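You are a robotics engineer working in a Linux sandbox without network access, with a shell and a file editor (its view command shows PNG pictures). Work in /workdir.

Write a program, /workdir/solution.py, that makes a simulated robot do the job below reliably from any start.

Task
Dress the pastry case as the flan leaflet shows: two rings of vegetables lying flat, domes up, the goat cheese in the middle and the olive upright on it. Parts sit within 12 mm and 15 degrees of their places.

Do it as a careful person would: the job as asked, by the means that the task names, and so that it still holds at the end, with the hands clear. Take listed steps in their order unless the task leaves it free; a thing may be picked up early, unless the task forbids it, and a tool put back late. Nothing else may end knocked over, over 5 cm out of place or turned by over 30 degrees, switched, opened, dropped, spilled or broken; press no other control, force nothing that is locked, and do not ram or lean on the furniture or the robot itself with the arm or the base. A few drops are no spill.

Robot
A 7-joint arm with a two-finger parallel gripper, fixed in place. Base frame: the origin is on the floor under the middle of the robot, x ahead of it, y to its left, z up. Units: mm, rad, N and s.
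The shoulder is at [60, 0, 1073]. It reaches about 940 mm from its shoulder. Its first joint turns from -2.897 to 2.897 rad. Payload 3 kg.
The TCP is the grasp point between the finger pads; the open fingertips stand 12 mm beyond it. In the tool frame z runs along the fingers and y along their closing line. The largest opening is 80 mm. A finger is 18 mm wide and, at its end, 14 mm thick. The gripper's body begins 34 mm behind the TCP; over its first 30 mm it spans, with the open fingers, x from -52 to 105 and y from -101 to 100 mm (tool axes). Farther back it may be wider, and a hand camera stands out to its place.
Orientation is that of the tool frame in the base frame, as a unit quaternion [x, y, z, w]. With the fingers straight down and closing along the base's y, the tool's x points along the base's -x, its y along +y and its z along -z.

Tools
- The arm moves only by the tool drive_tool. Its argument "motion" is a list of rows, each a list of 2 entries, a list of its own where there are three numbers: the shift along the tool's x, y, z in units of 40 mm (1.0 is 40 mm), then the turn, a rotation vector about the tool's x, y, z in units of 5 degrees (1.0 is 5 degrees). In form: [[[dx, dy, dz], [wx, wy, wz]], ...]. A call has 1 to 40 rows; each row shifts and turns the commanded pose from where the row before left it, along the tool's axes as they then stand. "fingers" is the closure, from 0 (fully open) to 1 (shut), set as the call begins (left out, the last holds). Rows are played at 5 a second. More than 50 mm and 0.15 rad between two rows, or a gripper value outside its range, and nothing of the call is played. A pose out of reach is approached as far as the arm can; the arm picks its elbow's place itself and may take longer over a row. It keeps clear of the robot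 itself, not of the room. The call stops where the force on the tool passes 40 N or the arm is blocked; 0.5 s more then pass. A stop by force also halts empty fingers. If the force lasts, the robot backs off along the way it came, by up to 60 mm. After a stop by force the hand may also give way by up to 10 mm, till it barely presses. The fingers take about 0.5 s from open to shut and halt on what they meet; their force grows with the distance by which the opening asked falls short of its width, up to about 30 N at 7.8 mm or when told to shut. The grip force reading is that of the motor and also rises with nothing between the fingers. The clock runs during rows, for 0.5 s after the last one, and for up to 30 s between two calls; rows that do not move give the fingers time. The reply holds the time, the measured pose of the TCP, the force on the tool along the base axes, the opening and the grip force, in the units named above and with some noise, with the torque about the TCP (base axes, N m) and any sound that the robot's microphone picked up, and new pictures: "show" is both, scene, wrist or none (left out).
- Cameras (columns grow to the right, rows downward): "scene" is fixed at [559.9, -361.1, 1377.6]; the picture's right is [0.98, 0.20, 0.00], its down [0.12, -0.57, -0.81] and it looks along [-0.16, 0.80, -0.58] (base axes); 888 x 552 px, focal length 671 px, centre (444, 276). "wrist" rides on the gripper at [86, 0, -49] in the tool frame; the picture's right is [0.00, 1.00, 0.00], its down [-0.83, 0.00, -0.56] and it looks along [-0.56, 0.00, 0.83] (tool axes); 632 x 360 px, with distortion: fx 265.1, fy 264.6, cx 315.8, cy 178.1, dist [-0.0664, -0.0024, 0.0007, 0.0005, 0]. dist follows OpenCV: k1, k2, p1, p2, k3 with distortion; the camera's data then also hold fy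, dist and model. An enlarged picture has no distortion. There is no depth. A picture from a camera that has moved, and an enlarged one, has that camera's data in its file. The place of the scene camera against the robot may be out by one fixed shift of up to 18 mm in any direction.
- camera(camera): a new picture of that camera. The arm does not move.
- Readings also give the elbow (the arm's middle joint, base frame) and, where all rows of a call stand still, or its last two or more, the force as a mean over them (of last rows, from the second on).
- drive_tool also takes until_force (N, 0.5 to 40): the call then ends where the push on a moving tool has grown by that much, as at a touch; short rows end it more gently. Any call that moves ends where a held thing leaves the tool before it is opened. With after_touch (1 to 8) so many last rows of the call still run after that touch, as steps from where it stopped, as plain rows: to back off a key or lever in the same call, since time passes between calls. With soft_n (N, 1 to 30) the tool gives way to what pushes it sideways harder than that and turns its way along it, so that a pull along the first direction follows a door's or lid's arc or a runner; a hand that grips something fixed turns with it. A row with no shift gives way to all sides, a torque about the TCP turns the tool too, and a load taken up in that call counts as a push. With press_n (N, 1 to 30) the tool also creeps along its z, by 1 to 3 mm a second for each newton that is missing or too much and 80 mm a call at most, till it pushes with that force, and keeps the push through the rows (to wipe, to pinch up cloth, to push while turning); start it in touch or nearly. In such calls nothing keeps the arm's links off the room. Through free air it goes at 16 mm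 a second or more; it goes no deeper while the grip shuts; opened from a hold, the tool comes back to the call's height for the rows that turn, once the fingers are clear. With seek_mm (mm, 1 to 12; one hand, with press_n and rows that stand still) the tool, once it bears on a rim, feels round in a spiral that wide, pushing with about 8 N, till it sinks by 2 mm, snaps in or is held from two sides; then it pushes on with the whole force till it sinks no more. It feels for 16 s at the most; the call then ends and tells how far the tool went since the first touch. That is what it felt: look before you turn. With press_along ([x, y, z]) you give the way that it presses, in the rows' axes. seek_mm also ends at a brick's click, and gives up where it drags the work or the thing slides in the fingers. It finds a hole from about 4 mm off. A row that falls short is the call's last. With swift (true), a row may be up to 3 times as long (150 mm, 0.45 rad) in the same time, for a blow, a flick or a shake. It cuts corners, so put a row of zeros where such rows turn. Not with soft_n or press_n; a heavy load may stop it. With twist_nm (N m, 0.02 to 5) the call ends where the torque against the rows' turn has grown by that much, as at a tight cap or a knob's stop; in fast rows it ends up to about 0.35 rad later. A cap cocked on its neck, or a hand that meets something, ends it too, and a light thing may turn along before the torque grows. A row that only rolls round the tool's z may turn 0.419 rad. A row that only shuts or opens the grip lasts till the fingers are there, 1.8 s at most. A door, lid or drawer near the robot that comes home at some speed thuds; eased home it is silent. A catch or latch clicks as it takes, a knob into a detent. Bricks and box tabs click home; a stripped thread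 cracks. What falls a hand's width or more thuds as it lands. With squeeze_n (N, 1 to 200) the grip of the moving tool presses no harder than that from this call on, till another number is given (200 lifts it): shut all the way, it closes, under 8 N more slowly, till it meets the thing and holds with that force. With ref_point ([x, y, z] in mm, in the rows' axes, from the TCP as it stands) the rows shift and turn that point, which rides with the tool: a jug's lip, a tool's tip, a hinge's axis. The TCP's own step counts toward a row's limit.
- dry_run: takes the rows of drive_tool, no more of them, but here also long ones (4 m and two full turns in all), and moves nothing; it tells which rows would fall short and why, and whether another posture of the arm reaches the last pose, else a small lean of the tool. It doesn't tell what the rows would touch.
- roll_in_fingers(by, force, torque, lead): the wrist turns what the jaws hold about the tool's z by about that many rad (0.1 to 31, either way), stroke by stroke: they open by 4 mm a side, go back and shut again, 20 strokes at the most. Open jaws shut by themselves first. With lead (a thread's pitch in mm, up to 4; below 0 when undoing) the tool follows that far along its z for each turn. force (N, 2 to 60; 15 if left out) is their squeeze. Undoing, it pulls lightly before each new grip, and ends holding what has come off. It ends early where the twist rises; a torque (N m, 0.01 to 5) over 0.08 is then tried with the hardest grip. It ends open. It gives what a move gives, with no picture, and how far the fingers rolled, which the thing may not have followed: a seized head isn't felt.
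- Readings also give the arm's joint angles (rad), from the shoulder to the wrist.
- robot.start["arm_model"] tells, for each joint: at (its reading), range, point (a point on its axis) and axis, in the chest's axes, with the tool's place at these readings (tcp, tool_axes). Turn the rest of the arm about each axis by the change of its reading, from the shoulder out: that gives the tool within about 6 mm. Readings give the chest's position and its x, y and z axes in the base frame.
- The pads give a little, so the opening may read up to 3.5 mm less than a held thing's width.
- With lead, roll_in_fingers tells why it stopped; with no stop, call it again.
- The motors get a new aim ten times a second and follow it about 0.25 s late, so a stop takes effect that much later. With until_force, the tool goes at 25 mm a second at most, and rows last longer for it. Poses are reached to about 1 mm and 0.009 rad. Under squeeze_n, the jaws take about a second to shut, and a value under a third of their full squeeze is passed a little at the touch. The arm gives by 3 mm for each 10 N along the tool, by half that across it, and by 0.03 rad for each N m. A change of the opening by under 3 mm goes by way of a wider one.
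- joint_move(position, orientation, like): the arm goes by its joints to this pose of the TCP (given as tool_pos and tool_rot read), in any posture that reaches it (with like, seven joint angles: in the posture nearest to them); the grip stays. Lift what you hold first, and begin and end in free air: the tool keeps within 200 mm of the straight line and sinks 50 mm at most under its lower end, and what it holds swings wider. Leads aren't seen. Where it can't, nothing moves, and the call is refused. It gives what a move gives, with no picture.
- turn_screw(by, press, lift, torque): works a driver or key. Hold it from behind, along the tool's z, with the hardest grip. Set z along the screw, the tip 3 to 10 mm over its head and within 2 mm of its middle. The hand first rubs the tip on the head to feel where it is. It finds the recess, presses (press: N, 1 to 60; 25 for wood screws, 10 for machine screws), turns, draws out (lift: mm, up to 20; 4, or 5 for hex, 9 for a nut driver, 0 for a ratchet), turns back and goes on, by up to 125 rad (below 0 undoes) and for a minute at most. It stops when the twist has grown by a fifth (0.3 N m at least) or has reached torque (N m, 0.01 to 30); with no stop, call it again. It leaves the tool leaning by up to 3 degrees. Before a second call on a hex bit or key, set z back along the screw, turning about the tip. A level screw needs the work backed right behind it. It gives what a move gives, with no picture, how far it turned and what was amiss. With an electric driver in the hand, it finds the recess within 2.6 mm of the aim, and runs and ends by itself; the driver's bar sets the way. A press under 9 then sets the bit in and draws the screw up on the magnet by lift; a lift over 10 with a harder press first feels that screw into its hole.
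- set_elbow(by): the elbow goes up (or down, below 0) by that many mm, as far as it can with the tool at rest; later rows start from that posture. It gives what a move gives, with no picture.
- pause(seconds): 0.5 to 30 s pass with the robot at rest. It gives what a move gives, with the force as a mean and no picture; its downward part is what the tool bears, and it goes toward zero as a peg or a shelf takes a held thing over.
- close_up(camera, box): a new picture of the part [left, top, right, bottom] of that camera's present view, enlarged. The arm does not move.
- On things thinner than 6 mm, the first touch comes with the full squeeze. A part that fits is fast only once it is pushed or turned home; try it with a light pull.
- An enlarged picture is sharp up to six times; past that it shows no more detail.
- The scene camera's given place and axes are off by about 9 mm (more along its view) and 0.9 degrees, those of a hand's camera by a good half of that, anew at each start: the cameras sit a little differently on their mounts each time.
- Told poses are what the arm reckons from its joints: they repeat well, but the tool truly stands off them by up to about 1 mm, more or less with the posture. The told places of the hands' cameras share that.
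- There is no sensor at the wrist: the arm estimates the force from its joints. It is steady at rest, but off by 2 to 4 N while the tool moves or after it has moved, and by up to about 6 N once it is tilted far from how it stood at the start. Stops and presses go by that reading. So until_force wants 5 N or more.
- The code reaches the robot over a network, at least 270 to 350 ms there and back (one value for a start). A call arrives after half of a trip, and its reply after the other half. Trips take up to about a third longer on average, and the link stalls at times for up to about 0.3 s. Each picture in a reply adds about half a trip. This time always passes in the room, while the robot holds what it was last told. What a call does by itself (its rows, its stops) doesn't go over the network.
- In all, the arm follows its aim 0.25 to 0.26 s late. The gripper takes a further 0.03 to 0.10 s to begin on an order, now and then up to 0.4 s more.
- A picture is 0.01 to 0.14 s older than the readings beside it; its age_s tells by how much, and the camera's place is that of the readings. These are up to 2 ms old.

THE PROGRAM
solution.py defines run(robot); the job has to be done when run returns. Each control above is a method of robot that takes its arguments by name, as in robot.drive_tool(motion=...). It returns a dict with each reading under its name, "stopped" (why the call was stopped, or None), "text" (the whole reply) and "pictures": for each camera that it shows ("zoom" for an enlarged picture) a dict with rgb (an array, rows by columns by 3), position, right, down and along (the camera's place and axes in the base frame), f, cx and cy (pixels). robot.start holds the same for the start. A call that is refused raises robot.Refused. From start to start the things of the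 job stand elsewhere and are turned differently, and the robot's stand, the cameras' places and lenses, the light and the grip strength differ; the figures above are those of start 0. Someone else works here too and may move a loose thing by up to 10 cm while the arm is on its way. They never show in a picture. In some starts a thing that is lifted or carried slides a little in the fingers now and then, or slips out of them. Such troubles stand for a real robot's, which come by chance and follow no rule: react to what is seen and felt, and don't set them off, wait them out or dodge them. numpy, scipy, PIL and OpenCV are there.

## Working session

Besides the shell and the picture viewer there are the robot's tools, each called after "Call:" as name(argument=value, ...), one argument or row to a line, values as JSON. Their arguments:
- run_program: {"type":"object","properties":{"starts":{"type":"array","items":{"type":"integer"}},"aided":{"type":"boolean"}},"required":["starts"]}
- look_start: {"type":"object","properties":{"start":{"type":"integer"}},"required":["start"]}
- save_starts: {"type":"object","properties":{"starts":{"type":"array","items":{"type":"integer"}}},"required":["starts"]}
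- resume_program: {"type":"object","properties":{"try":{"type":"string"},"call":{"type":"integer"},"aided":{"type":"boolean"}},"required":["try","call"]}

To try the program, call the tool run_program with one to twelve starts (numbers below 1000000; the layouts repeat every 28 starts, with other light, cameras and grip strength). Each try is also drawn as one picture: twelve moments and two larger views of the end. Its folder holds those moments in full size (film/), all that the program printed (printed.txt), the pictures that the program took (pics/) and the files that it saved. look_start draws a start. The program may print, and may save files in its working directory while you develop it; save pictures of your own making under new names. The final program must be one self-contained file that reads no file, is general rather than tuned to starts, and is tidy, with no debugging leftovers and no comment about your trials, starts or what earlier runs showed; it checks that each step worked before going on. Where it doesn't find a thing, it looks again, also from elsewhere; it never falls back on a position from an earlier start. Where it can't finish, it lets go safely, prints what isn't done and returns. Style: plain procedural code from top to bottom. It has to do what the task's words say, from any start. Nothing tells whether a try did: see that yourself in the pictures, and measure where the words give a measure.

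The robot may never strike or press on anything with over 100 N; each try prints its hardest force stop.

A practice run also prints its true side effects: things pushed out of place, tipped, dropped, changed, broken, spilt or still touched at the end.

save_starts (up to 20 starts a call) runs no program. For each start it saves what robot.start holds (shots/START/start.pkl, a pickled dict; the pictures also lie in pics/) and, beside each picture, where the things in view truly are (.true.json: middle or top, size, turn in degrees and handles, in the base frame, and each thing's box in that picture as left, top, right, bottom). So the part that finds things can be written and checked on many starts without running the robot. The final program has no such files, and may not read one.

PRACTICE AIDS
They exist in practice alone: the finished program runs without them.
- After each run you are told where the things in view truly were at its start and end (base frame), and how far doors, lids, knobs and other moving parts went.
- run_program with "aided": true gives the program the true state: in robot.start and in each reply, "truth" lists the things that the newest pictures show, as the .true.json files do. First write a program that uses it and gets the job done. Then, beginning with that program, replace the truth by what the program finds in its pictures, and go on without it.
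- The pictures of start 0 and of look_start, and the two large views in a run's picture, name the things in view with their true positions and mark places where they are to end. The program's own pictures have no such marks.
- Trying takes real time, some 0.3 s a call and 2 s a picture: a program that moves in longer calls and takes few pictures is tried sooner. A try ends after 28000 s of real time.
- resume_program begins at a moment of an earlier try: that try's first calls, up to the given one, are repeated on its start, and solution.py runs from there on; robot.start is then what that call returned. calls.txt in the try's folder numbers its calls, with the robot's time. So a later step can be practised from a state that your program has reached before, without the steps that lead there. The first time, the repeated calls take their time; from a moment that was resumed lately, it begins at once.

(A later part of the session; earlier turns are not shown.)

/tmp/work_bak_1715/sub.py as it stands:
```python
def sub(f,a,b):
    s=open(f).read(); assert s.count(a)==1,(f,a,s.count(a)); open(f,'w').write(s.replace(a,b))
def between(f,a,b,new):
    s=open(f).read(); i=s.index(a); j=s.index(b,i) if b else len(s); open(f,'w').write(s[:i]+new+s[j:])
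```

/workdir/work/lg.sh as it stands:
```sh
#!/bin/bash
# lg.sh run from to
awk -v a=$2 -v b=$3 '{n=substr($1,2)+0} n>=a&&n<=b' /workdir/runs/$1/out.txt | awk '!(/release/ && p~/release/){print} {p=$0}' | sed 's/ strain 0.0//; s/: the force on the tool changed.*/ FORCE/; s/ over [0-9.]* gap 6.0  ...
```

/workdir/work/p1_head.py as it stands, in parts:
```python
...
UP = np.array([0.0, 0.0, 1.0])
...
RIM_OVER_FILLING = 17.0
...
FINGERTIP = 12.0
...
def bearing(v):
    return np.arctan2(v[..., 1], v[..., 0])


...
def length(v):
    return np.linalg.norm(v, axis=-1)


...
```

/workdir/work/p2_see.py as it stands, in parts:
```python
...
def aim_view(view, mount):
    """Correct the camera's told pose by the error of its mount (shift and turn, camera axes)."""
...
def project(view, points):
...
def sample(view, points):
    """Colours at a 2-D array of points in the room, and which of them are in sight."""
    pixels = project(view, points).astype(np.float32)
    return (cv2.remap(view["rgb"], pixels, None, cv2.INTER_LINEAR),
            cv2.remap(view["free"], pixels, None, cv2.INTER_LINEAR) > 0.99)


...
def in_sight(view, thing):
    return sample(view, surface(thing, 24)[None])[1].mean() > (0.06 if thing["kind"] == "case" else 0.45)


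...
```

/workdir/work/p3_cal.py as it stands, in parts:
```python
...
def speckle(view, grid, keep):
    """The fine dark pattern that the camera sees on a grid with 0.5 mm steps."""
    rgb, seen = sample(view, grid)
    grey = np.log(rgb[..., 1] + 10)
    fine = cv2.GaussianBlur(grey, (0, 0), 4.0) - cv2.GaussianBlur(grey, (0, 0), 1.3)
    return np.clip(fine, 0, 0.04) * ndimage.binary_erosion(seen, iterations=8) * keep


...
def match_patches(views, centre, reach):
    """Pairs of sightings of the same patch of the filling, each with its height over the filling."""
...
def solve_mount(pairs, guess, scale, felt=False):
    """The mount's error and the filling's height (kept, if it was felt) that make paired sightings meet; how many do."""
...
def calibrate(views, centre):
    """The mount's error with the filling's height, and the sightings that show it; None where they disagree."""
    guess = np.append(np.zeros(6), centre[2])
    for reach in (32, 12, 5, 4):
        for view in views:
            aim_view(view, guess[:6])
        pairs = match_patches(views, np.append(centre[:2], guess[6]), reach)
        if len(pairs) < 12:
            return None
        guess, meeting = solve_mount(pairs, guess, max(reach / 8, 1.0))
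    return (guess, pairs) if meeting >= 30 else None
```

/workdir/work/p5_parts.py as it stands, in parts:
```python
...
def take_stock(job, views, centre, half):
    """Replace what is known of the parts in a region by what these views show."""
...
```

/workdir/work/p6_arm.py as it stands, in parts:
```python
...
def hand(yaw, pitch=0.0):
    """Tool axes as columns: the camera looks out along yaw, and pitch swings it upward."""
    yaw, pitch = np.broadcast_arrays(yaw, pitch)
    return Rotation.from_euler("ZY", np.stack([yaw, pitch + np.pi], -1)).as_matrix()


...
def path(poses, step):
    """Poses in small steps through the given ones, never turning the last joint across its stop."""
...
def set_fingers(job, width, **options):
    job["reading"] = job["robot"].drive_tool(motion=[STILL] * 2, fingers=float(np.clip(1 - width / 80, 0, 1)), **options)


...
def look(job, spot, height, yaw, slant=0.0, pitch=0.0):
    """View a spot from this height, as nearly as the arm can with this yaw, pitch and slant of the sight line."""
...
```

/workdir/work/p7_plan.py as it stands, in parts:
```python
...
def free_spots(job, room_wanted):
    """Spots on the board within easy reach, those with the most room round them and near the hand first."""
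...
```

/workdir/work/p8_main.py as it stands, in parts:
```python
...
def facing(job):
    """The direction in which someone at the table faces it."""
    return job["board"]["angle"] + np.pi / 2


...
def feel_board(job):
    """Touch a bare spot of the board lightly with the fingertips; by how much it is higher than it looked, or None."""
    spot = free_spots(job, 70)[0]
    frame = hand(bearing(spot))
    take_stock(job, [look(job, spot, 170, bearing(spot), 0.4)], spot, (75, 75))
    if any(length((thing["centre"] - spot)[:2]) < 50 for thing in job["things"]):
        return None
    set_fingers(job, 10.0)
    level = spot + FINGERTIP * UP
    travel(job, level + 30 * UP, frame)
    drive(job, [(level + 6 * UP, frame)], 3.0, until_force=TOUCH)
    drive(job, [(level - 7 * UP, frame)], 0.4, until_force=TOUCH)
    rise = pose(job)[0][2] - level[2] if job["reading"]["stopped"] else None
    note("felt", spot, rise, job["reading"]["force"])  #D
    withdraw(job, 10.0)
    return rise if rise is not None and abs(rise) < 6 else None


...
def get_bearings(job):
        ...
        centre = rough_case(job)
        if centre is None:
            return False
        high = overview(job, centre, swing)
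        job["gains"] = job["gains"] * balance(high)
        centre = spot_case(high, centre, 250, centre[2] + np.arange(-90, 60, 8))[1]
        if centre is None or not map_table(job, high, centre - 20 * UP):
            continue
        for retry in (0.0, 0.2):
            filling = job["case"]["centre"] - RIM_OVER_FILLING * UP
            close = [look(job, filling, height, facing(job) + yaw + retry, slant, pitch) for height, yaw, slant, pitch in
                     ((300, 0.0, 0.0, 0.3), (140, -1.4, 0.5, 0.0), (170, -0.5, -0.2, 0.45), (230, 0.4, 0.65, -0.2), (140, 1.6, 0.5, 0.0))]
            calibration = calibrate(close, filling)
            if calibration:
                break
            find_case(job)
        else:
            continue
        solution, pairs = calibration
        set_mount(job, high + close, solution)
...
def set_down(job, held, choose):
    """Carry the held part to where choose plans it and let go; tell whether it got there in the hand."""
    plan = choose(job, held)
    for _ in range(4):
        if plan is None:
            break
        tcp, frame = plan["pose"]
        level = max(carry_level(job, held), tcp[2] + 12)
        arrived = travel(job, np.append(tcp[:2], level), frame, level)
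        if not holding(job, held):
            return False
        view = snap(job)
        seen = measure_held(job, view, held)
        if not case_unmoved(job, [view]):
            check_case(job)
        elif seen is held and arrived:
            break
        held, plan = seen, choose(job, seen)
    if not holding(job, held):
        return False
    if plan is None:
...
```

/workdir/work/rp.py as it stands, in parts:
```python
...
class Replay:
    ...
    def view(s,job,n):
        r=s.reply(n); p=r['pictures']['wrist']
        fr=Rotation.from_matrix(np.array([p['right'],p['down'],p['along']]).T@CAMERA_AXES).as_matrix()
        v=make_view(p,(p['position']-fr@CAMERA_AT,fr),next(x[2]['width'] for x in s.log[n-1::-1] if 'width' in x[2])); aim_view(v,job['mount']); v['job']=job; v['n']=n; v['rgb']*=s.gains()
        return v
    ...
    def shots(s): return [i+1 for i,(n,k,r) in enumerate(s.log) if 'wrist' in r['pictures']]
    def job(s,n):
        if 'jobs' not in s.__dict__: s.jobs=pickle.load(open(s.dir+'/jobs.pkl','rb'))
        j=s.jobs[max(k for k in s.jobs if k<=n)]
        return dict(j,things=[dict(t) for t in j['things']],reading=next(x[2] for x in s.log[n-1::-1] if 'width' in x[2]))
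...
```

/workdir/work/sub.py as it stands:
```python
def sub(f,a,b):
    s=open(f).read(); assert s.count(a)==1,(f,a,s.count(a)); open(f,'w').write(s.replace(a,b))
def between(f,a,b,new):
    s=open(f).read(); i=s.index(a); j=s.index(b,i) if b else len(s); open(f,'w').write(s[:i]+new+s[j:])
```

View /workdir/work/t.png

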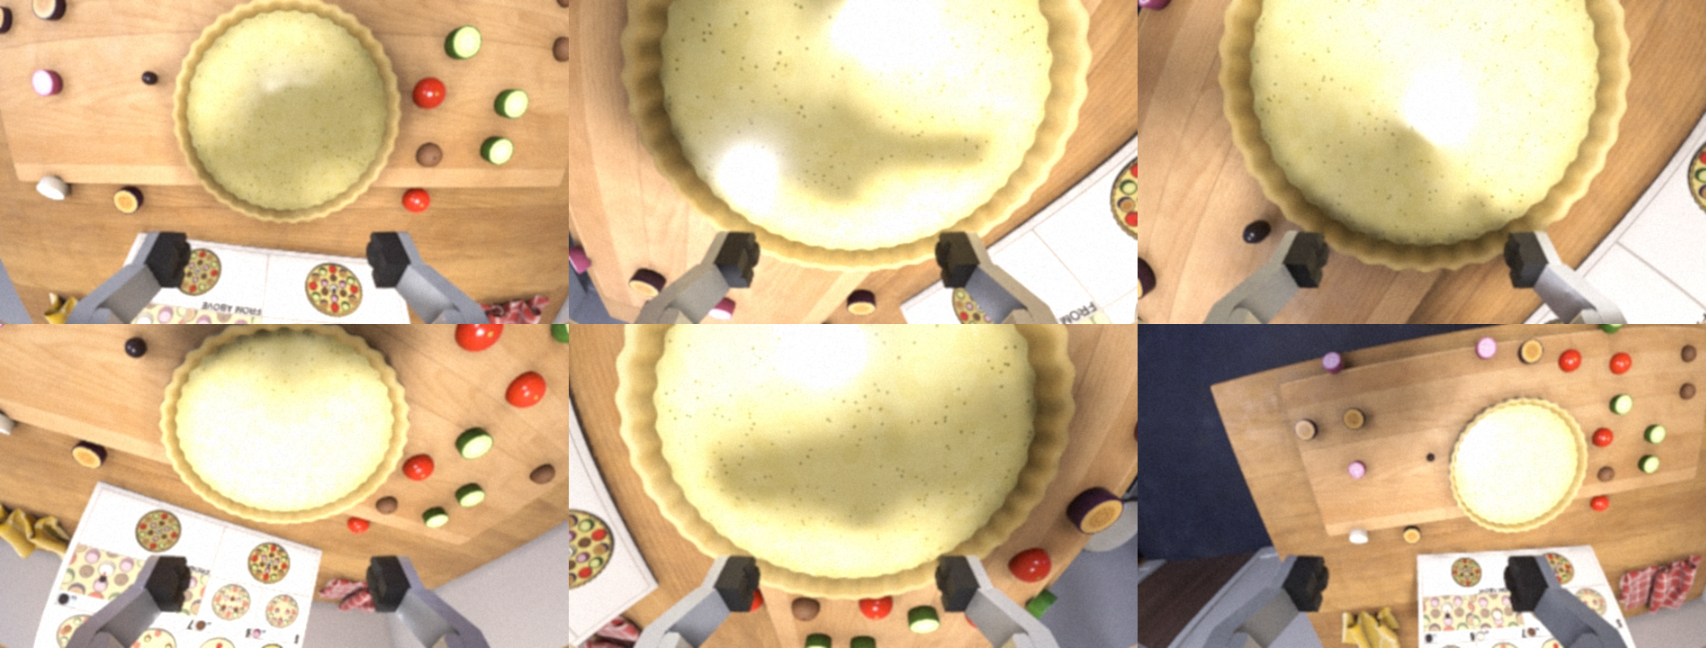

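```bash
cd /workdir/work && nproc && cat > e55.py <<'E'
from rp import *
import sys,multiprocessing as mp
def mk(mode):
    def sp(view,grid,keep):
        rgb,seen=sample(view,grid)
        grey={'g':lambda:np.log(rgb[...,1]+10),'b':lambda:np.log(rgb[...,2]+10),'gb':lambda:np.log(rgb[...,1]+rgb[...,2]+20),'all':lambda:np.log(rgb.sum(-1)+30)}[mode]()
        fine=cv2.GaussianBlur(grey,(0,0),4.0)-cv2.GaussianBlur(grey,(0,0),1.3)
        return np.clip(fine,0,0.04)*ndimage.binary_erosion(seen,iterations=8)*keep
    return sp
def cal(views,centre):
    guess=np.append(np.zeros(6),centre[2]); o=[]
    for reach in (32,12,5,4):
        for v in views: aim_view(v,guess[:6])
        pairs=match_patches(views,np.append(centre[:2],guess[6]),reach)
        if len(pairs)<5: return 'fail@%d'%reach
        guess,m=solve_mount(pairs,guess,max(reach/8,1.0)); o.append('%d/%d'%(m,len(pairs)))
    return '%s %s z%.1f'%(o[0],o[-1],guess[6])
def one(a):
    run,ns=a; cv2.setNumThreads(1)
    R=Replay(run); job=R.job(200); V=[R.view(job,n) for n in ns]
    l=[x for x in open(R.dir+'/out.txt') if '] table' in x][0]; c=np.array(l.split('cas(')[1].split('|')[0].split(','),float)-17*UP
    o=[]
    for mode in ('g','b','gb','all'):
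        globals()['speckle']=mk(mode); o.append(cal(V,c))
    return run+' '+' | '.join(o)
T=[(os.path.basename(d),[11,13,15,17,19]) for d in sorted(glob.glob('../runs/01[56]*'))]+[('016_start112',x) for x in ([23,25,27,29,31],[44,46,48,50,52],[58,60,62,64,66])]
with mp.Pool(4) as p:
    for x in p.imap(one,T): print(x)
E
OMP_NUM_THREADS=1 python e55.py
```

```text
2
015_start36 90/90 77/77 z771.3 | 90/90 77/77 z771.3 | 90/90 77/77 z771.3 | 90/90 77/77 z771.3
015_start37 68/80 46/46 z770.8 | 68/80 46/46 z770.8 | 68/80 46/46 z770.8 | 68/80 46/46 z770.8
015_start39 88/89 75/75 z770.6 | 88/89 75/75 z770.6 | 88/89 75/75 z770.6 | 88/89 75/75 z770.6
015_start40 90/90 64/64 z771.4 | 90/90 64/64 z771.4 | 90/90 64/64 z771.4 | 90/90 64/64 z771.4
015_start41 90/90 80/80 z770.8 | 90/90 80/80 z770.8 | 90/90 80/80 z770.8 | 90/90 80/80 z770.8multiprocessing.pool.RemoteTraceback: 
"""
Traceback (most recent call last):
  File "/workdir/work/e55.py", line 20, in one
    R=Replay(run); job=R.job(200); V=[R.view(job,n) for n in ns]
                                      ~~~~~~^^^^^^^
  File "/workdir/work/rp.py", line 24, in view
    r=s.reply(n); p=r['pictures']['wrist']
                    ~~~~~~~~~~~~~^^^^^^^^^
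KeyError: 'wrist'
"""

The above exception was the direct cause of the following exception:

Traceback (most recent call last):
  File "/workdir/work/e55.py", line 28, in <module>
    for x in p.imap(one,T): print(x)
             ~~~~~~^^^^^^^
KeyError: 'wrist'
```

```bash
cd /workdir/work && sed -i "s/globals()\['speckle'\]=mk(mode)/import lib; lib.speckle=mk(mode)/; s/V=\[R.view(job,n) for n in ns\]/V=[R.view(job,n) for n in ns or R.shots()[4:9]]/; s/,\[11,13,15,17,19\]) for d/,None) for d/; s/Pool(4)/Pool(2)/" e55.py && OMP_NUM_THREADS=1 python e55.py
```

```text
015_start36 90/90 77/77 z771.3 | 90/90 76/76 z771.3 | 90/90 77/77 z771.3 | 90/90 77/77 z771.3
015_start37 68/80 46/46 z770.8 | 90/90 81/81 z770.5 | 90/90 81/81 z770.5 | 88/88 79/79 z770.4
015_start39 88/89 75/75 z770.6 | 88/89 77/77 z770.5 | 88/89 77/77 z770.5 | 89/90 76/76 z770.6
015_start40 90/90 64/64 z771.4 | 90/90 75/75 z771.2 | 90/90 75/75 z771.3 | 90/90 73/73 z771.3
015_start41 90/90 80/80 z770.8 | 90/90 80/80 z770.8 | 90/90 80/80 z770.8 | 90/90 80/80 z770.8
015_start63 90/90 82/82 z771.1 | 90/90 82/82 z771.2 | 90/90 82/82 z771.1 | 90/90 82/82 z771.1
015_start68 90/90 79/79 z770.7 | 90/90 81/81 z770.8 | 90/90 82/82 z770.8 | 90/90 82/82 z770.8
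015_start84 90/90 78/78 z771.7 | 90/90 77/77 z771.7 | 90/90 78/78 z771.7 | 90/90 78/78 z771.7
015_start88 84/85 71/71 z770.5 | 89/89 76/76 z770.6 | 88/88 74/74 z770.5 | 87/87 72/72 z770.5
015_start90 88/89 77/77 z771.5 | 89/89 76/76 z771.4 | 89/89 80/80 z771.4 | 89/89 78/78 z771.5
015_start91 90/90 82/82 z771.4 | 90/90 81/81 z771.4 | 90/90 82/82 z771.4 | 90/90 82/82 z771.4
015_start94 88/88 69/69 z768.0 | 90/90 81/81 z768.1 | 90/90 79/79 z768.0 | 90/90 78/78 z768.0
016_start112 58/59 26/26 z771.5 | 90/90 62/62 z770.9 | 89/89 53/53 z770.9 | 87/87 51/51 z771.0
016_start113 89/89 82/82 z770.8 | 90/90 84/84 z770.8 | 90/90 82/82 z770.8 | 90/90 82/82 z770.8
016_start114 87/88 74/74 z770.3 | 89/89 76/76 z770.4 | 89/89 76/76 z770.3 | 89/89 76/76 z770.3
016_start115 89/89 75/75 z771.2 | 89/89 75/75 z771.1 | 89/89 75/75 z771.2 | 89/89 75/75 z771.2
016_start116 90/90 83/83 z770.7 | 89/89 82/82 z770.7 | 90/90 83/83 z770.7 | 90/90 83/83 z770.7
016_start117 90/90 80/80 z771.8 | 90/90 81/81 z771.9 | 90/90 81/81 z771.9 | 90/90 80/80 z771.8
016_start118 81/81 52/52 z771.9 | 87/87 77/77 z772.1 | 87/87 74/74 z772.1 | 87/87 74/74 z772.1
016_start119 88/88 61/61 z771.2 | 90/90 75/75 z771.4 | 90/90 71/71 z771.2 | 90/90 70/70 z771.2
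016_start36 89/89 76/76 z771.5 | 89/89 75/75 z771.5 | 89/89 75/75 z771.5 | 89/89 75/75 z771.5
016_start39 90/90 71/71 z770.7 | 90/90 73/73 z770.7 | 90/90 74/74 z770.7 | 90/90 74/74 z770.7
016_start68 90/90 79/79 z771.1 | 90/90 82/82 z771.1 | 90/90 82/82 z771.1 | 89/90 83/83 z771.1
016_start94 86/86 68/68 z768.6 | 90/90 81/81 z768.5 | 90/90 80/80 z768.5 | 90/90 77/77 z768.5
016_start112 46/48 20/20 z771.3 | 87/87 58/58 z771.4 | 87/87 48/48 z771.3 | 85/85 36/36 z771.7
016_start112 40/43 23/23 z772.2 | 87/88 60/60 z770.9 | 86/87 52/52 z771.1 | 84/86 47/47 z771.3
016_start112 50/53 18/18 z771.8 | 90/90 61/61 z771.2 | 89/89 50/50 z771.4 | 88/88 48/48 z771.5
```

```bash
cd /workdir/work && python - <<'E'
from sub import *
sub('p3_cal.py','''    """The fine dark pattern that the camera sees on a grid with 0.5 mm steps."""
    rgb, seen = sample(view, grid)
    grey = np.log(rgb[..., 1] + 10)
''','''    """The fine dark pattern that the camera sees on a grid with 0.5 mm steps; in blue, which glare spares longest."""
    rgb, seen = sample(view, grid)
    grey = np.log(rgb[..., 2] + 10)
''')
sub('p3_cal.py','meeting >= 30','meeting >= 24')
f='p8_main.py'
sub(f,'''        for retry in (0.0, 0.2):
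            filling = job["case"]["centre"] - RIM_OVER_FILLING * UP
            close = [look(job, filling, height, facing(job) + yaw + retry, slant, pitch) for height, yaw, slant, pitch in
                     ((300,''','''        close = []
        for retry in (0.0, 0.5):
            filling = job["case"]["centre"] - RIM_OVER_FILLING * UP
            close += [look(job, filling, height, facing(job) + yaw + retry, slant, pitch) for height, yaw, slant, pitch in
                      ((300,''')
sub(f,'''    spot = free_spots(job, 70)[0]
    frame = hand(bearing(spot))
    take_stock(job, [look(job, spot, 170, bearing(spot), 0.4)], spot, (75, 75))
    if any(length((thing["centre"] - spot)[:2]) < 50 for thing in job["things"]):
        return None
    set_fingers(job, 10.0)
    level = spot + FINGERTIP * UP
''','''    for _ in range(4):
        spot = free_spots(job, 70)[0]
        take_stock(job, [look(job, spot, 170, bearing(spot), 0.4)], spot, (110, 110))
        if all(length((thing["centre"] - spot)[:2]) > 50 for thing in job["things"]):
            break
    else:
        return None
    set_fingers(job, 10.0)
    level, frame = spot + FINGERTIP * UP, hand(bearing(spot))
''')
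E
grep -h "] drive.*stopped" ../runs/016*/out.txt | wc -l; ./lg.sh 016_start68 270 325 200;  ./lg.sh 016_start68 452 560 200 | grep -v stock; ./lg.sh 016_start112 324 360 200
```

```text
28
[270] case cas(367,451,788.4|0|0.83) [ 0.  -0.4  0. ]
[270] in case 1 | aub(455,472,779.9|0|0.53) 20
[270] === place 12 onion try 0 clock 569.8
[270] grip oni(540,374,770.9|0|0.89) cost -4.8 yaw 158 lean 0
[272] grip oni(540,374,770.9|0|0.92) cost -6.0 yaw 142 lean 0
[274] grip oni(540,374,770.9|0|0.89) cost -6.3 yaw 142 lean 0
[278] shut 33.3 3.5 [1.3, -0.9, 0.9]
[279] drive 4 [-0.3 -0.2 -0.3] stopped in row 4: the held thing left the tool; the commanded pose is now the measured one
[279] LOST OR MISSED [539.9 373.5 819.8] 17.0
[283] case cas(367,451,788.4|0|0.84) [-0.1 -0.3  0. ]
[283] in case 1 | 20
[289] searched [539.9 373.5 762.4] tom(434,520,781.9|0|0.99) che(516,294,770.4|0|1.25) tom(433,385,781.9|0|0.96) cou(343,361,779.9|0|0.94) cou(460,429,779.9|0|0.81) aub(390,365,779.9|0|0.80) oni(653,4
[289] === place 12 onion try 1 clock 616.9
[289] grip oni(539,373,770.9|0|0.85) cost -4.8 yaw 135 lean 0
[289] grip oni(539,373,770.9|0|0.85) cost -4.8 yaw 135 lean 0
[291] grip oni(539,373,770.9|0|0.89) cost -6.0 yaw 120 lean 0
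[293] grip oni(539,373,770.9|0|0.90) cost -6.3 yaw 120 lean 0
[297] shut 33.3 3.7 [0.3, -0.1, 1.1]
[298] drive 4 [ 0.1 -0.3 -0.4] stopped in row 4: the held thing left the tool; the commanded pose is now the measured one
[298] LOST OR MISSED [539.1 372.8 819.1] 17.0
[302] case cas(367,452,788.4|0|0.86) [-0.1  0.   0. ]
[302] in case 1 | 19
[308] searched [539.1 372.8 762.4] tom(434,520,781.9|0|0.97) che(516,295,770.4|0|1.22) tom(434,385,781.9|0|0.97) cou(343,362,779.9|0|0.95) oni(653,434,758.9|0|0.86) aub(390,365,779.9|0|0.81) cou(460,4
[308] === place 12 onion try 2 clock 663.7
[308] grip oni(538,373,770.9|0|0.86) cost -4.8 yaw 135 lean 0
[308] grip oni(538,373,770.9|0|0.86) cost -4.8 yaw 135 lean 0
[310] grip oni(538,373,770.9|0|0.90) cost -6.0 yaw 120 lean 0
[312] grip oni(538,373,770.9|0|0.88) cost -6.3 yaw 120 lean 0
[316] shut 33.3 3.6 [0.3, -0.6, 1.5]
[318] held 0.69 -> 0.77 [ 0.   0.  12.4] [ 0.4 -0.  -0.9] turn -2
[318] release cost -12.1 gap 5.0 room 3.0 miss 0.0 lift 0.0 flat -0 slant 0 yaw 185 lean 0
[320] held 0.67 -> 0.80 [ 0.   0.  12.4] [ 0.5 -0.  -0.9] turn -2
[321] down [ 0.1  0.5 -0.8] [-0.4, -0.7, 0.0] 33.3
[452] in case 2 | 20
[452] === place 19 olive try 0 clock 963.4
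[452] grip oli(618,108,772.4|0|0.81) cost -4.8 yaw 127 lean 0
[456] grip oli(618,108,772.4|0|0.96) cost -6.2 yaw 112 lean 0
[458] grip oli(618,108,772.4|0|0.92) cost -6.3 yaw 113 lean 0
[462] shut 16.6 2.9 [0.2, 0.1, 0.6]
[464] held 0.49 -> 0.51 [ 0.6 -0.   7. ] [-0.  -0.  -0.2] turn -0
[464] release cost -12.3 gap 5.0 room 3.0 miss 0.0 lift 0.0 flat 0 slant 0 yaw 110 lean 0
[465] drive 12 [  90.8 -124.4    0.9] stopped in row 9: the held thing left the tool; the commanded pose is now the measured one
[465] LOST OR MISSED [457.6 327.8 818.3] 0.0
[466] drive 3 [ 2.5 -3.8  0.1] None
[469] case cas(367,452,788.4|0|0.89) [0.1 0.1 0. ]
[471] in case 2 | 19
[477] searched [457.6 327.8 762.4] oni(318,465,779.9|0|0.90) che(369,449,779.4|0|1.28) mus(330,415,780.4|0|0.98) tom(295,381,781.9|0|0.98) mus(416,435,780.4|0|0.97) tom(434,385,781.9|0|0.97) tom(434,5
[477] === place 19 olive try 1 clock 1014.0
[480] case cas(367,452,788.4|0|0.86) [-0.1 -0.1  0. ]
[480] in case 1 | 19
[498] === place 19 olive try 2 clock 1048.7
[498] grip oli(571,171,772.4|0|0.92) cost -4.8 yaw 15 lean 0
[498] grip oli(571,171,772.4|0|0.92) cost -4.8 yaw 15 lean 0
[502] grip oli(570,170,772.4|0|0.95) cost -5.8 yaw 30 lean 0
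[504] grip oli(570,170,772.4|0|0.87) cost -6.3 yaw 30 lean 0
[508] shut 16.3 4.0 [0.4, -0.3, 0.2]
[510] held 0.24 -> 0.40 [-0.4 -0.   7.6] [-0.2 -0.  -0.6] turn 0
[510] release cost -12.3 gap 5.0 room 3.0 miss 0.0 lift 0.0 flat -0 slant 0 yaw 30 lean 0
[511] drive 10 [-1.9  0.9  0.4] stopped in row 10: the held thing left the tool; the commanded pose is now the measured one
[511] LOST OR MISSED [364.6 452.2 817.8] 0.0
[515] case cas(367,452,788.4|0|0.83) [0.  0.5 0. ]
[515] in case 1 | 19
[521] searched [364.6 452.2 771.4] che(369,449,779.4|0|1.29) tom(434,520,781.9|0|0.97) tom(299,519,781.9|0|0.96) tom(434,385,781.9|0|0.96) mus(330,415,780.4|0|0.95) mus(416,435,780.4|0|0.93) cou(388,5
[521] === place 19 olive try 3 clock 1105.7
[524] case cas(367,451,788.4|0|0.85) [ 0.  -0.5  0. ]
[524] in case 1 | 20
[542] === place 19 olive try 4 clock 1138.5
[542] grip oli(473,307,772.4|0|0.94) cost -4.8 yaw 75 lean 0
[542] grip oli(473,307,772.4|0|0.94) cost -4.8 yaw 75 lean 0
[546] grip oli(473,306,772.4|0|0.92) cost -5.8 yaw 90 lean 0
[548] grip oli(473,306,772.4|0|0.90) cost -6.3 yaw 90 lean 0
[552] shut 16.3 4.2 [-0.1, -0.3, 0.8]
[554] held 0.51 -> 0.53 [-0.4 -0.   7.9] [-0.1 -0.  -0.3] turn 0
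[554] release cost -12.3 gap 5.0 room 3.0 miss 0.0 lift 0.0 flat 0 slant 0 yaw 90 lean 0
[556] held 0.74 -> 0.79 [-0.4 -0.   7.9] [-0.3  0.  -0.3] turn 0
[557] down [ 0.2 -0.5  0.2] [1.5, 0.2, 0.2] 16.3
[324] case cas(495,497,788.3|0|0.88) [ 0.1 -0.1  0. ]
[324] in case 1 | 20
[324] === place 11 aubergine try 0 clock 689.6
[324] grip aub(667,118,770.8|0|0.68) cost -4.8 yaw 67 lean 0
[326] grip aub(667,119,770.8|0|0.92) cost -6.0 yaw 53 lean 0
[328] grip aub(667,119,770.8|0|0.93) cost -6.3 yaw 52 lean 0
[332] shut 38.9 3.0 [-1.2, 1.5, -1.4]
[334] held 0.46 -> 0.65 [ 0.3  0.  12.3] [ 0.6 -0.   0.6] turn 0
[334] release cost -6.2 gap 2.2 room 3.0 miss 5.7 lift 0.0 flat 0 slant 0 yaw 145 lean 0
[335] drive 15 [ 20.9 -41.1   0.6] stopped in row 14: the held thing left the tool; the commanded pose is now the measured one
[335] LOST OR MISSED [536.  367.6 820.7] 23.5
[336] drive 3 [ 1.9 -1.9 -0.4] None
[339] case cas(495,497,788.3|0|0.86) [ 0.2 -0.1  0. ]
[341] in case 2 | 19
[347] searched [536.  367.6 762.3] oni(364,306,770.8|0|0.83) oni(679,238,770.8|0|0.76) aub(409,473,779.8|0|0.83) tom(563,430,781.7|0|0.93) tom(428,430,781.7|0|0.91) oli(575,342,772.3|0|0.91) aub(585,5
[347] === place 11 aubergine try 1 clock 741.9
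[347] grip aub(592,266,770.8|0|0.67) cost -4.8 yaw 135 lean 0
[347] grip aub(592,266,770.8|0|0.67) cost -4.8 yaw 135 lean 0
[349] grip aub(592,265,770.8|0|0.92) cost -6.0 yaw 120 lean 0
[351] grip aub(592,265,770.8|0|0.88) cost -6.3 yaw 120 lean 0
[355] shut 38.3 3.4 [-1.1, -0.9, 0.1]
[357] held 0.76 -> 0.80 [ 0.3 -0.  12.6] [ 0.  -0.  -0.5] turn -1
[357] release cost -6.8 gap 2.4 room 3.0 miss 5.7 lift 0.0 flat -0 slant 0 yaw 145 lean 0
[359] held 0.12 -> 0.66 [ 0.3 -0.  12.6] [1.2 0.  2.1] turn 0
[359] release cost -8.5 gap 4.1 room 3.0 miss 6.0 lift 0.0 flat -0 slant 0 yaw 150 lean 0
```

```bash
cd /workdir/work && cat > e56.py <<'E'
from rp import *
rows=[]
for run,n0 in (('36',464),('117',464),('118',510),('119',483),('68',615),('94',468)):
    R=Replay('016_start'+run); job=R.job(n0); ns=[n for n in R.shots() if n<=n0][-8:]
    c=job['case']; ims=[]
    V=[R.view(job,n) for n in ns]
    V=sorted(V,key=lambda v:length(v['place']-c['centre']))[:2]
    for v in V:
        p=project(v,c['centre']); s=400/(300/length(c['centre']-v['place'])*v['focal'][0])
        M=np.array([[s,0,200-s*p[0]],[0,s,200-s*p[1]]])
        im=cv2.warpAffine(v['rgb'][...,::-1],M,(400,400),flags=cv2.INTER_CUBIC).clip(0,255).astype('u1').copy()
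        for t in job['things']:
            if in_sight(v,t): cv2.circle(im,tuple(np.rint(project(v,t['centre'])*s+M[:,2]).astype(int)),3,(255,255,0),-1)
        cv2.putText(im,'%s %d'%(run,v['n']),(2,14),0,0.5,(0,0,0),2); ims.append(im)
    rows.append(np.hstack(ims))
cv2.imwrite('t.png',np.vstack([np.hstack(rows[i:i+2]) for i in (0,2,4)]))
E
rm -f t.png; python e56.py; cat p2_see.py
```

```text
# ---------------------------------------------------------------- pictures

def make_view(picture, tool=None, width=80.0):
    """A picture with its camera; with the tool's pose, the fingers are masked out."""
    view = {"rgb": cv2.GaussianBlur(picture["rgb"].astype(np.float32), (0, 0), 0.6),
            "told": (np.array(picture["position"], float),
                     Rotation.from_matrix([picture["right"], picture["down"], picture["along"]]).as_matrix()),
            "focal": np.array([picture["f"], picture.get("fy", picture["f"])]),
            "middle": np.array([picture["cx"], picture["cy"]]),
            "dist": picture.get("dist", np.zeros(5)), "tool": tool, "width": width}
    aim_view(view, np.zeros(6))
    return view


def aim_view(view, mount):
    """Correct the camera's told pose by the error of its mount (shift and turn, camera axes)."""
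    place, axes = view["told"]
    view["place"] = place + mount[:3] @ axes
    view["axes"] = turn(mount[3:]).T @ axes
    hidden = np.ones(view["rgb"].shape[:2], np.uint8)
    hidden[2:-2, 2:-2] = 0
    if view["tool"] is not None:
        tcp, frame = view["tool"]
        slack = 1.0 if mount.any() else 8.0
        for side in (-1, 1):
            for sections in (((12, 0, 15), (-6, 0, 15)), ((-6, 8, 16), (-24, 16, 27), (-45, 10, 27))):
                corners = [(x * (10 + slack), side * (view["width"] / 2 + y), z + dz * slack)
                           for z, near, far in sections for y in (near - slack, far + slack)
                           for x in (-1, 1) for dz in (-1, 1)]
                pixels = project(view, tcp + np.array(corners) @ frame.T)
                cv2.fillConvexPoly(hidden, cv2.convexHull(np.rint(pixels).astype(np.int32)), 1)
    view["free"] = 1.0 - hidden.astype(np.float32)


def project(view, points):
    q = (points - view["place"]) @ view["axes"].T
    xy = q[..., :2] / np.maximum(q[..., 2:], 1.0)
    x, y = xy[..., 0], xy[..., 1]
    r2 = np.minimum(x * x + y * y, 3.2)
    k1, k2, p1, p2, _ = view["dist"]
    skew = np.stack([2 * p1 * x * y + p2 * (r2 + 2 * x * x), p1 * (r2 + 2 * y * y) + 2 * p2 * x * y], -1)
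    bent = xy * (1 + k1 * r2 + k2 * r2 * r2)[..., None] + np.clip(skew, -0.02, 0.02)
    return np.clip(bent * view["focal"] + view["middle"], -2000, 3000)


def sample(view, points):
    """Colours at a 2-D array of points in the room, and which of them are in sight."""
    pixels = project(view, points).astype(np.float32)
    return (cv2.remap(view["rgb"], pixels, None, cv2.INTER_LINEAR),
            cv2.remap(view["free"], pixels, None, cv2.INTER_LINEAR) > 0.99)


def shades(rgb):
    """Brightness, redness and blueness of colours, all as logarithms."""
    log = np.log(rgb + 6)
    return np.stack([log[..., 1], log[..., 0] - log[..., 1], log[..., 2] - log[..., 1]], -1)


def balance(views):
    """Even out the colour cast of these views from one camera; return the gains that do it."""
    rgb = np.concatenate([view["rgb"][::3, ::3].reshape(-1, 3) for view in views])
    _, red, blue = shades(rgb).T
    wood = (red - blue > 0.45) & (red > 0.12) & (red < 0.55) & (blue < -0.2) & (abs(rgb.max(-1) - 165) < 80)
    cast = np.median([red[wood], blue[wood]], axis=1) - WOOD if wood.mean() > 0.05 else np.zeros(2)
    gains = np.exp(-np.insert(np.clip(cast, -0.12, 0.12), 1, 0.0)).astype(np.float32)
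    for view in views:
        view["rgb"] *= gains
    return gains


def likeness(kind, rgb):
    """How well each colour could belong to the outside of that kind of thing, from 0 to 1."""
    _, red, blue = np.moveaxis(shades(rgb), -1, 0)
    magenta, peak = red + blue, rgb.max(-1)
    if kind == "tomato":
        return ramp(red, 0.5, 0.8) * ramp(blue, 0.15, -0.05)
    if kind == "courgette":
        return ramp(red, 0.18, 0.03) * ramp(blue, -0.1, -0.3) * ramp(peak, 200, 150)
    if kind == "aubergine":
        purple = ramp(magenta, -0.1, 0.1) * ramp(red, 0.05, 0.2) * ramp(blue, -0.45, -0.25)
        mirrored_filling = ramp(red, -0.02, 0.05) * ramp(red, 0.26, 0.18) * ramp(blue, -0.58, -0.46)
        return np.maximum(purple, 0.7 * mirrored_filling) * ramp(peak, 150, 100)
    if kind == "onion":
        return ramp(magenta, 0.08, 0.25) * ramp(red, 0.03, 0.12) * ramp(blue, -0.25, -0.05) * ramp(peak, 40, 70)
    if kind == "mushroom":
        return ramp(magenta, -0.25, -0.08) * ramp(red, 0.14, 0.24) * ramp(red, 0.72, 0.6) * ramp(blue, 0.02, -0.08)
    if kind == "cheese":
        return ramp(red - blue, 0.6, 0.35) * ramp(abs(magenta), 0.25, 0.15) * ramp(blue, 0.2, 0.1) * ramp(peak, 35, 60)
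    if kind == "olive":
        return ramp(peak, 110, 60) * ramp(blue, -0.45, -0.2) * ramp(red, 0.65, 0.5)
    if kind == "case":
        return ramp(red + 0.55 * blue, 0.04, -0.08) * ramp(peak, 45, 75)
    if kind == "paper":
        return ramp(abs(red), 0.2, 0.12) * ramp(abs(blue), 0.22, 0.12) * ramp(peak, 70, 110)
    return ramp(red, 0.03, 0.08) * ramp(red, 0.65, 0.55) * ramp(blue, -0.03, -0.1) * ramp(red + 0.55 * blue, -0.14, -0.08)


def face_likeness(kind, rgb):
    """The same for the cut face of a round, which glare may turn white."""
    _, red, blue = np.moveaxis(shades(rgb), -1, 0)
    if kind == "courgette":
        colour = ramp(red, 0.2, 0.1) * ramp(blue, -0.08, -0.2)
    elif kind == "aubergine":
        colour = ramp(red, 0.0, 0.08) * ramp(blue, -0.08, -0.2)
    elif kind == "onion":
        colour = ramp(red + blue, 0.04, 0.16) * ramp(blue, -0.12, -0.02)
    else:
        colour = ramp(red - blue, 0.35, 0.22) * ramp(abs(red + blue), 0.2, 0.12)
    return np.maximum(colour * ramp(rgb.max(-1), 50, 80), 0.55 * ramp(rgb.min(-1), 190, 220))


# ---------------------------------------------------------------- fitting outlines

FREE = np.diag([7.0, 7.0, 2.0, 0.11, 0.11, 0.11])
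LEVEL = FREE[:2]


def outline(view, thing):
    """Points on the edges that this camera sees of the thing, their outward directions, and which bound a cut face."""
    kind, count = thing["kind"], 160 if thing["kind"] == "case" else 48
    points = surface(thing, count)
    rays = points - view["place"]
    sight = unit(thing["centre"] - view["place"]) if kind != "case" else -UP
    flat = (rays @ across(sight).T) / np.maximum(rays @ sight, 1.0)[:, None]
    order = cv2.convexHull((flat * 1000).astype(np.float32), returnPoints=False)[:, 0]
    order = np.append(order, order[0])
    run = np.append(0, np.cumsum(length(np.diff(flat[order], axis=0)) + 1e-9))
    at = (np.arange(count) + 0.5) / count * run[-1]
    i = np.searchsorted(run, at) - 1
    tangents = points[order[i + 1]] - points[order[i]]
    spots = points[order[i]] + tangents * ((at - run[i]) / (run[i + 1] - run[i]))[:, None]
    middles = np.tile(thing["centre"], (count, 1))
    cut = np.zeros(count, bool)
    if kind in FACE_RADIUS:
        face = thing["axis"] * -np.sign(thing["axis"] @ sight) * HEIGHT[kind] / 2
        side = (spots - thing["centre"]) @ unit(face) < HEIGHT[kind] / 2 - 2
        ring = FACE_RADIUS[kind] * heading(np.arange(40) * np.pi / 20)[:, :2] @ across(thing["axis"])
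        spots = np.vstack([spots[side], thing["centre"] + face + ring])
        tangents = np.vstack([tangents[side], np.cross(ring, face)])
        middles = np.vstack([middles[side], thing["centre"] + face + 0 * ring])
        cut = np.arange(len(spots)) >= side.sum()
    outward = unit(np.cross(spots - view["place"], tangents))
    return spots, outward * np.sign(np.sum(outward * (spots - middles), axis=1))[:, None], cut


def neighbours(job, thing):
    """The known parts near this one, leaving out an earlier sighting of itself."""
    def beside(other):
        apart = other["centre"] - thing["centre"]
        distinct = abs(apart[2]) > 13 or length(apart) > 0.65 * (RADIUS[other["kind"]] + RADIUS[thing["kind"]])
        return distinct and length(apart) < 65

    return list(filter(beside, job["things"]))


def screened(view, thing, spots):
    """Which of the thing's points lie behind the board, the case's wall or another part."""
    hidden = np.zeros(len(spots), bool)
    job = view.get("job")
    if job is None:
        return hidden
    rays = unit(view["place"] - spots)
    if thing["kind"] == "case":
        tcp, frame = view["tool"]
        return (view["width"] < 60) & (length(np.cross(rays, tcp + 10 * frame[:, 2] - spots)) < 22)
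    steps = spots[:, None] + rays[:, None] * np.arange(3, 60, 3)[:, None]
    hidden |= np.any(steps[..., 2] < ground(job, steps, 1.0) - 2.5, axis=1)
    hidden |= np.any(solid_distance(steps, job["case"]["centre"], UP, CASE_WALL) < -1.0, axis=1)
    for other in neighbours(job, thing):
        hidden |= np.any(thing_distance(steps, other) < 1.0, axis=1)
    return hidden


def pixel_size(view, thing):
    return length(thing["centre"] - view["place"]) / view["focal"][0]


def find_edges(view, thing, reach):
    """Search across the outline for the thing's edges: points, directions, offsets, strengths, how many should show."""
    kind, pixel, (spots, outward, cut) = thing["kind"], pixel_size(view, thing), outline(view, thing)
    # From close by, the onion's outermost ring looks like a part of its skin.
    inset = SHEEN.get(kind, 0.0) + cut * (kind == "onion") * np.interp(pixel, (0.4, 1.2), (1.1, 0.0))
    spots = spots - inset[:, None] * outward
    step = max(pixel / 2, reach / 24)
    half = int(np.ceil(reach / step)) + 2
    offsets = np.arange(-half, half + 1) * step
    rgb, seen = sample(view, spots[:, None] + np.arange(-half - 6, half + 7)[:, None] * step * outward[:, None])
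    signal, colour = shades(rgb) @ CONTRAST[kind], likeness(kind, rgb)
    if cut.any():
        signal[cut], colour[cut] = shades(rgb[cut]) @ FACE_CONTRAST[kind], face_likeness(kind, rgb[cut])
    strength = (ramp(signal[:, 3:-9] - signal[:, 9:-3], 0.06, 0.28) * (seen[:, 2:-10] & seen[:, 10:-2])
                * np.maximum(colour[:, :-12], colour[:, 3:-9]))
    slope = length(rgb[:, 7:-5] - rgb[:, 5:-7]) * (signal[:, 5:-7] > signal[:, 7:-5])
    strength[:, 1:-1] *= (slope[:, 1:-1] >= slope[:, :-2]) & (slope[:, 1:-1] > slope[:, 2:])
    preference = np.exp(-0.5 * (offsets / (half * step)) ** 2) * np.sqrt(slope)
    best = 1 + np.argmax((strength * preference)[:, 1:-1], axis=1)
    line = np.arange(len(spots))
    before, peak, after = slope[line, best - 1], slope[line, best], slope[line, best + 1]
    found = offsets[best] + step * np.clip((after - before) / (2 * (2 * peak - before - after) + 1e-6), -0.5, 0.5)
    keep = seen[:, half + 2:half + 11].all(axis=1) & ~screened(view, thing, spots)
    # The cheese's white side merges either with its face or, in the shade, with the ground.
    due = np.sum(keep & (cut | (kind != "cheese")))
    return spots[keep], outward[keep], found[keep], ramp(strength[line, best], 0.1, 0.7)[keep], due


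def edge_equations(view, thing, reach):
    """Normal equations for the thing's shift and turn, how many of its points lie on edges and how many should."""
    spots, outward, found, strength, due = find_edges(view, thing, reach)
    pixel = pixel_size(view, thing)
    noise = 0.3 + 0.4 * pixel + (1.5 if thing["kind"] == "case" else 0.0)
    weight = strength / (1 + (found / max(reach / 2.5, noise)) ** 2) ** 2 / noise ** 2
    rows = np.c_[outward, np.cross(spots - thing["centre"], outward), found]
    # Blur and sheen shift all edges of one picture alike, so their common offset counts for little.
    common = weight @ rows
    normal = (rows.T * weight) @ rows - np.outer(common, common) / (weight.sum() + 1 / (0.45 + 0.15 * pixel) ** 2)
    return normal, np.sum(strength * np.exp(-0.5 * (found / (1.5 * noise)) ** 2)), due


def in_sight(view, thing):
    return sample(view, surface(thing, 24)[None])[1].mean() > (0.06 if thing["kind"] == "case" else 0.45)


def fit(views, thing, reaches, freedom):
    """A copy of the thing, moved till its outline lies on the edges; freedom lists the shifts and turns allowed."""
    thing = dict(thing, score=0.0)
    views = sorted((view for view in views if in_sight(view, thing)),
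                   key=lambda view: length(view["place"] - thing["centre"]))[:6]
    moved = np.zeros(len(freedom))
    for reach in reaches if views else ():
        normal, agreeing, count = map(sum, zip(*(edge_equations(view, thing, reach) for view in views)))
        step = np.linalg.solve(freedom @ normal[:6, :6] @ freedom.T + np.eye(len(freedom)),
                               freedom @ normal[:6, 6] - moved)
        moved, change = moved + step, step @ freedom
        thing["centre"] = thing["centre"] + change[:3]
        thing["axis"] = turn(np.clip(change[3:], -0.25, 0.25)) @ thing["axis"]
        thing["score"] = agreeing / max(count, 24)
    return thing
```

View /workdir/work/t.png

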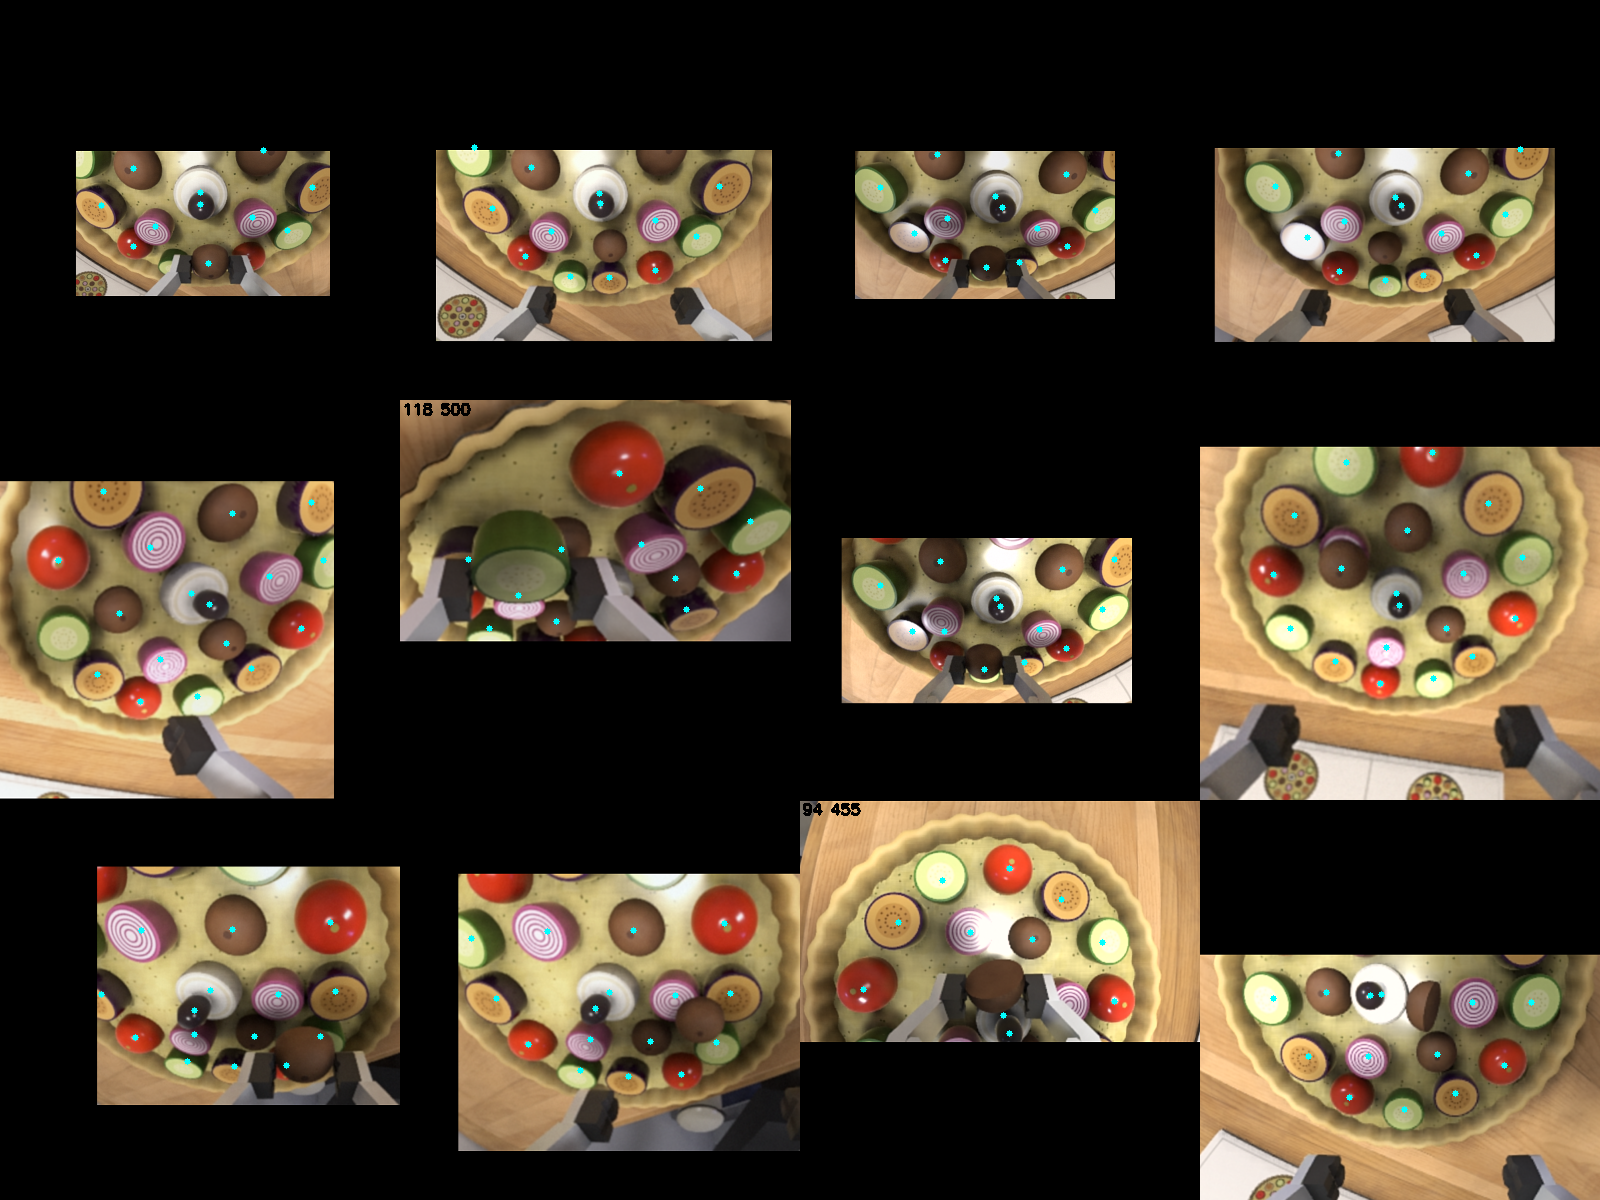

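```bash
cd /workdir/work && cat > e56.py <<'E'
from rp import *
rows=[]
CASES=(('36',464),('117',464),('118',510),('119',483),('68',615),('94',443))
for run,n0 in CASES:
    R=Replay('016_start'+run); job=R.job(n0); ns=[n for n in R.shots() if n<=n0][-4:]
    c=job['case']; ims=[]
    for v in [R.view(job,n) for n in (ns[0],ns[2])]:
        p=project(v,c['centre']); s=400/(270/length(c['centre']-v['place'])*v['focal'][0])
        M=np.array([[s,0,200-s*p[0]],[0,s,200-s*p[1]]])
        im=cv2.warpAffine(v['rgb'][...,::-1],M,(400,400),flags=cv2.INTER_CUBIC).clip(0,255).astype('u1').copy()
        for t in job['things']:
            if in_sight(v,t): cv2.circle(im,tuple(np.rint(project(v,t['centre'])*s+M[:,2]).astype(int)),2,(255,255,0),-1)
        cv2.putText(im,'%s %d'%(run,v['n']),(2,14),0,0.5,(255,255,255),2); ims.append(im)
    rows.append(np.hstack(ims))
cv2.imwrite('t.png',np.vstack([np.hstack(rows[i:i+2]) for i in (0,2,4)]))
E
rm -f t.png; python e56.py
```

```text
(no output)
```

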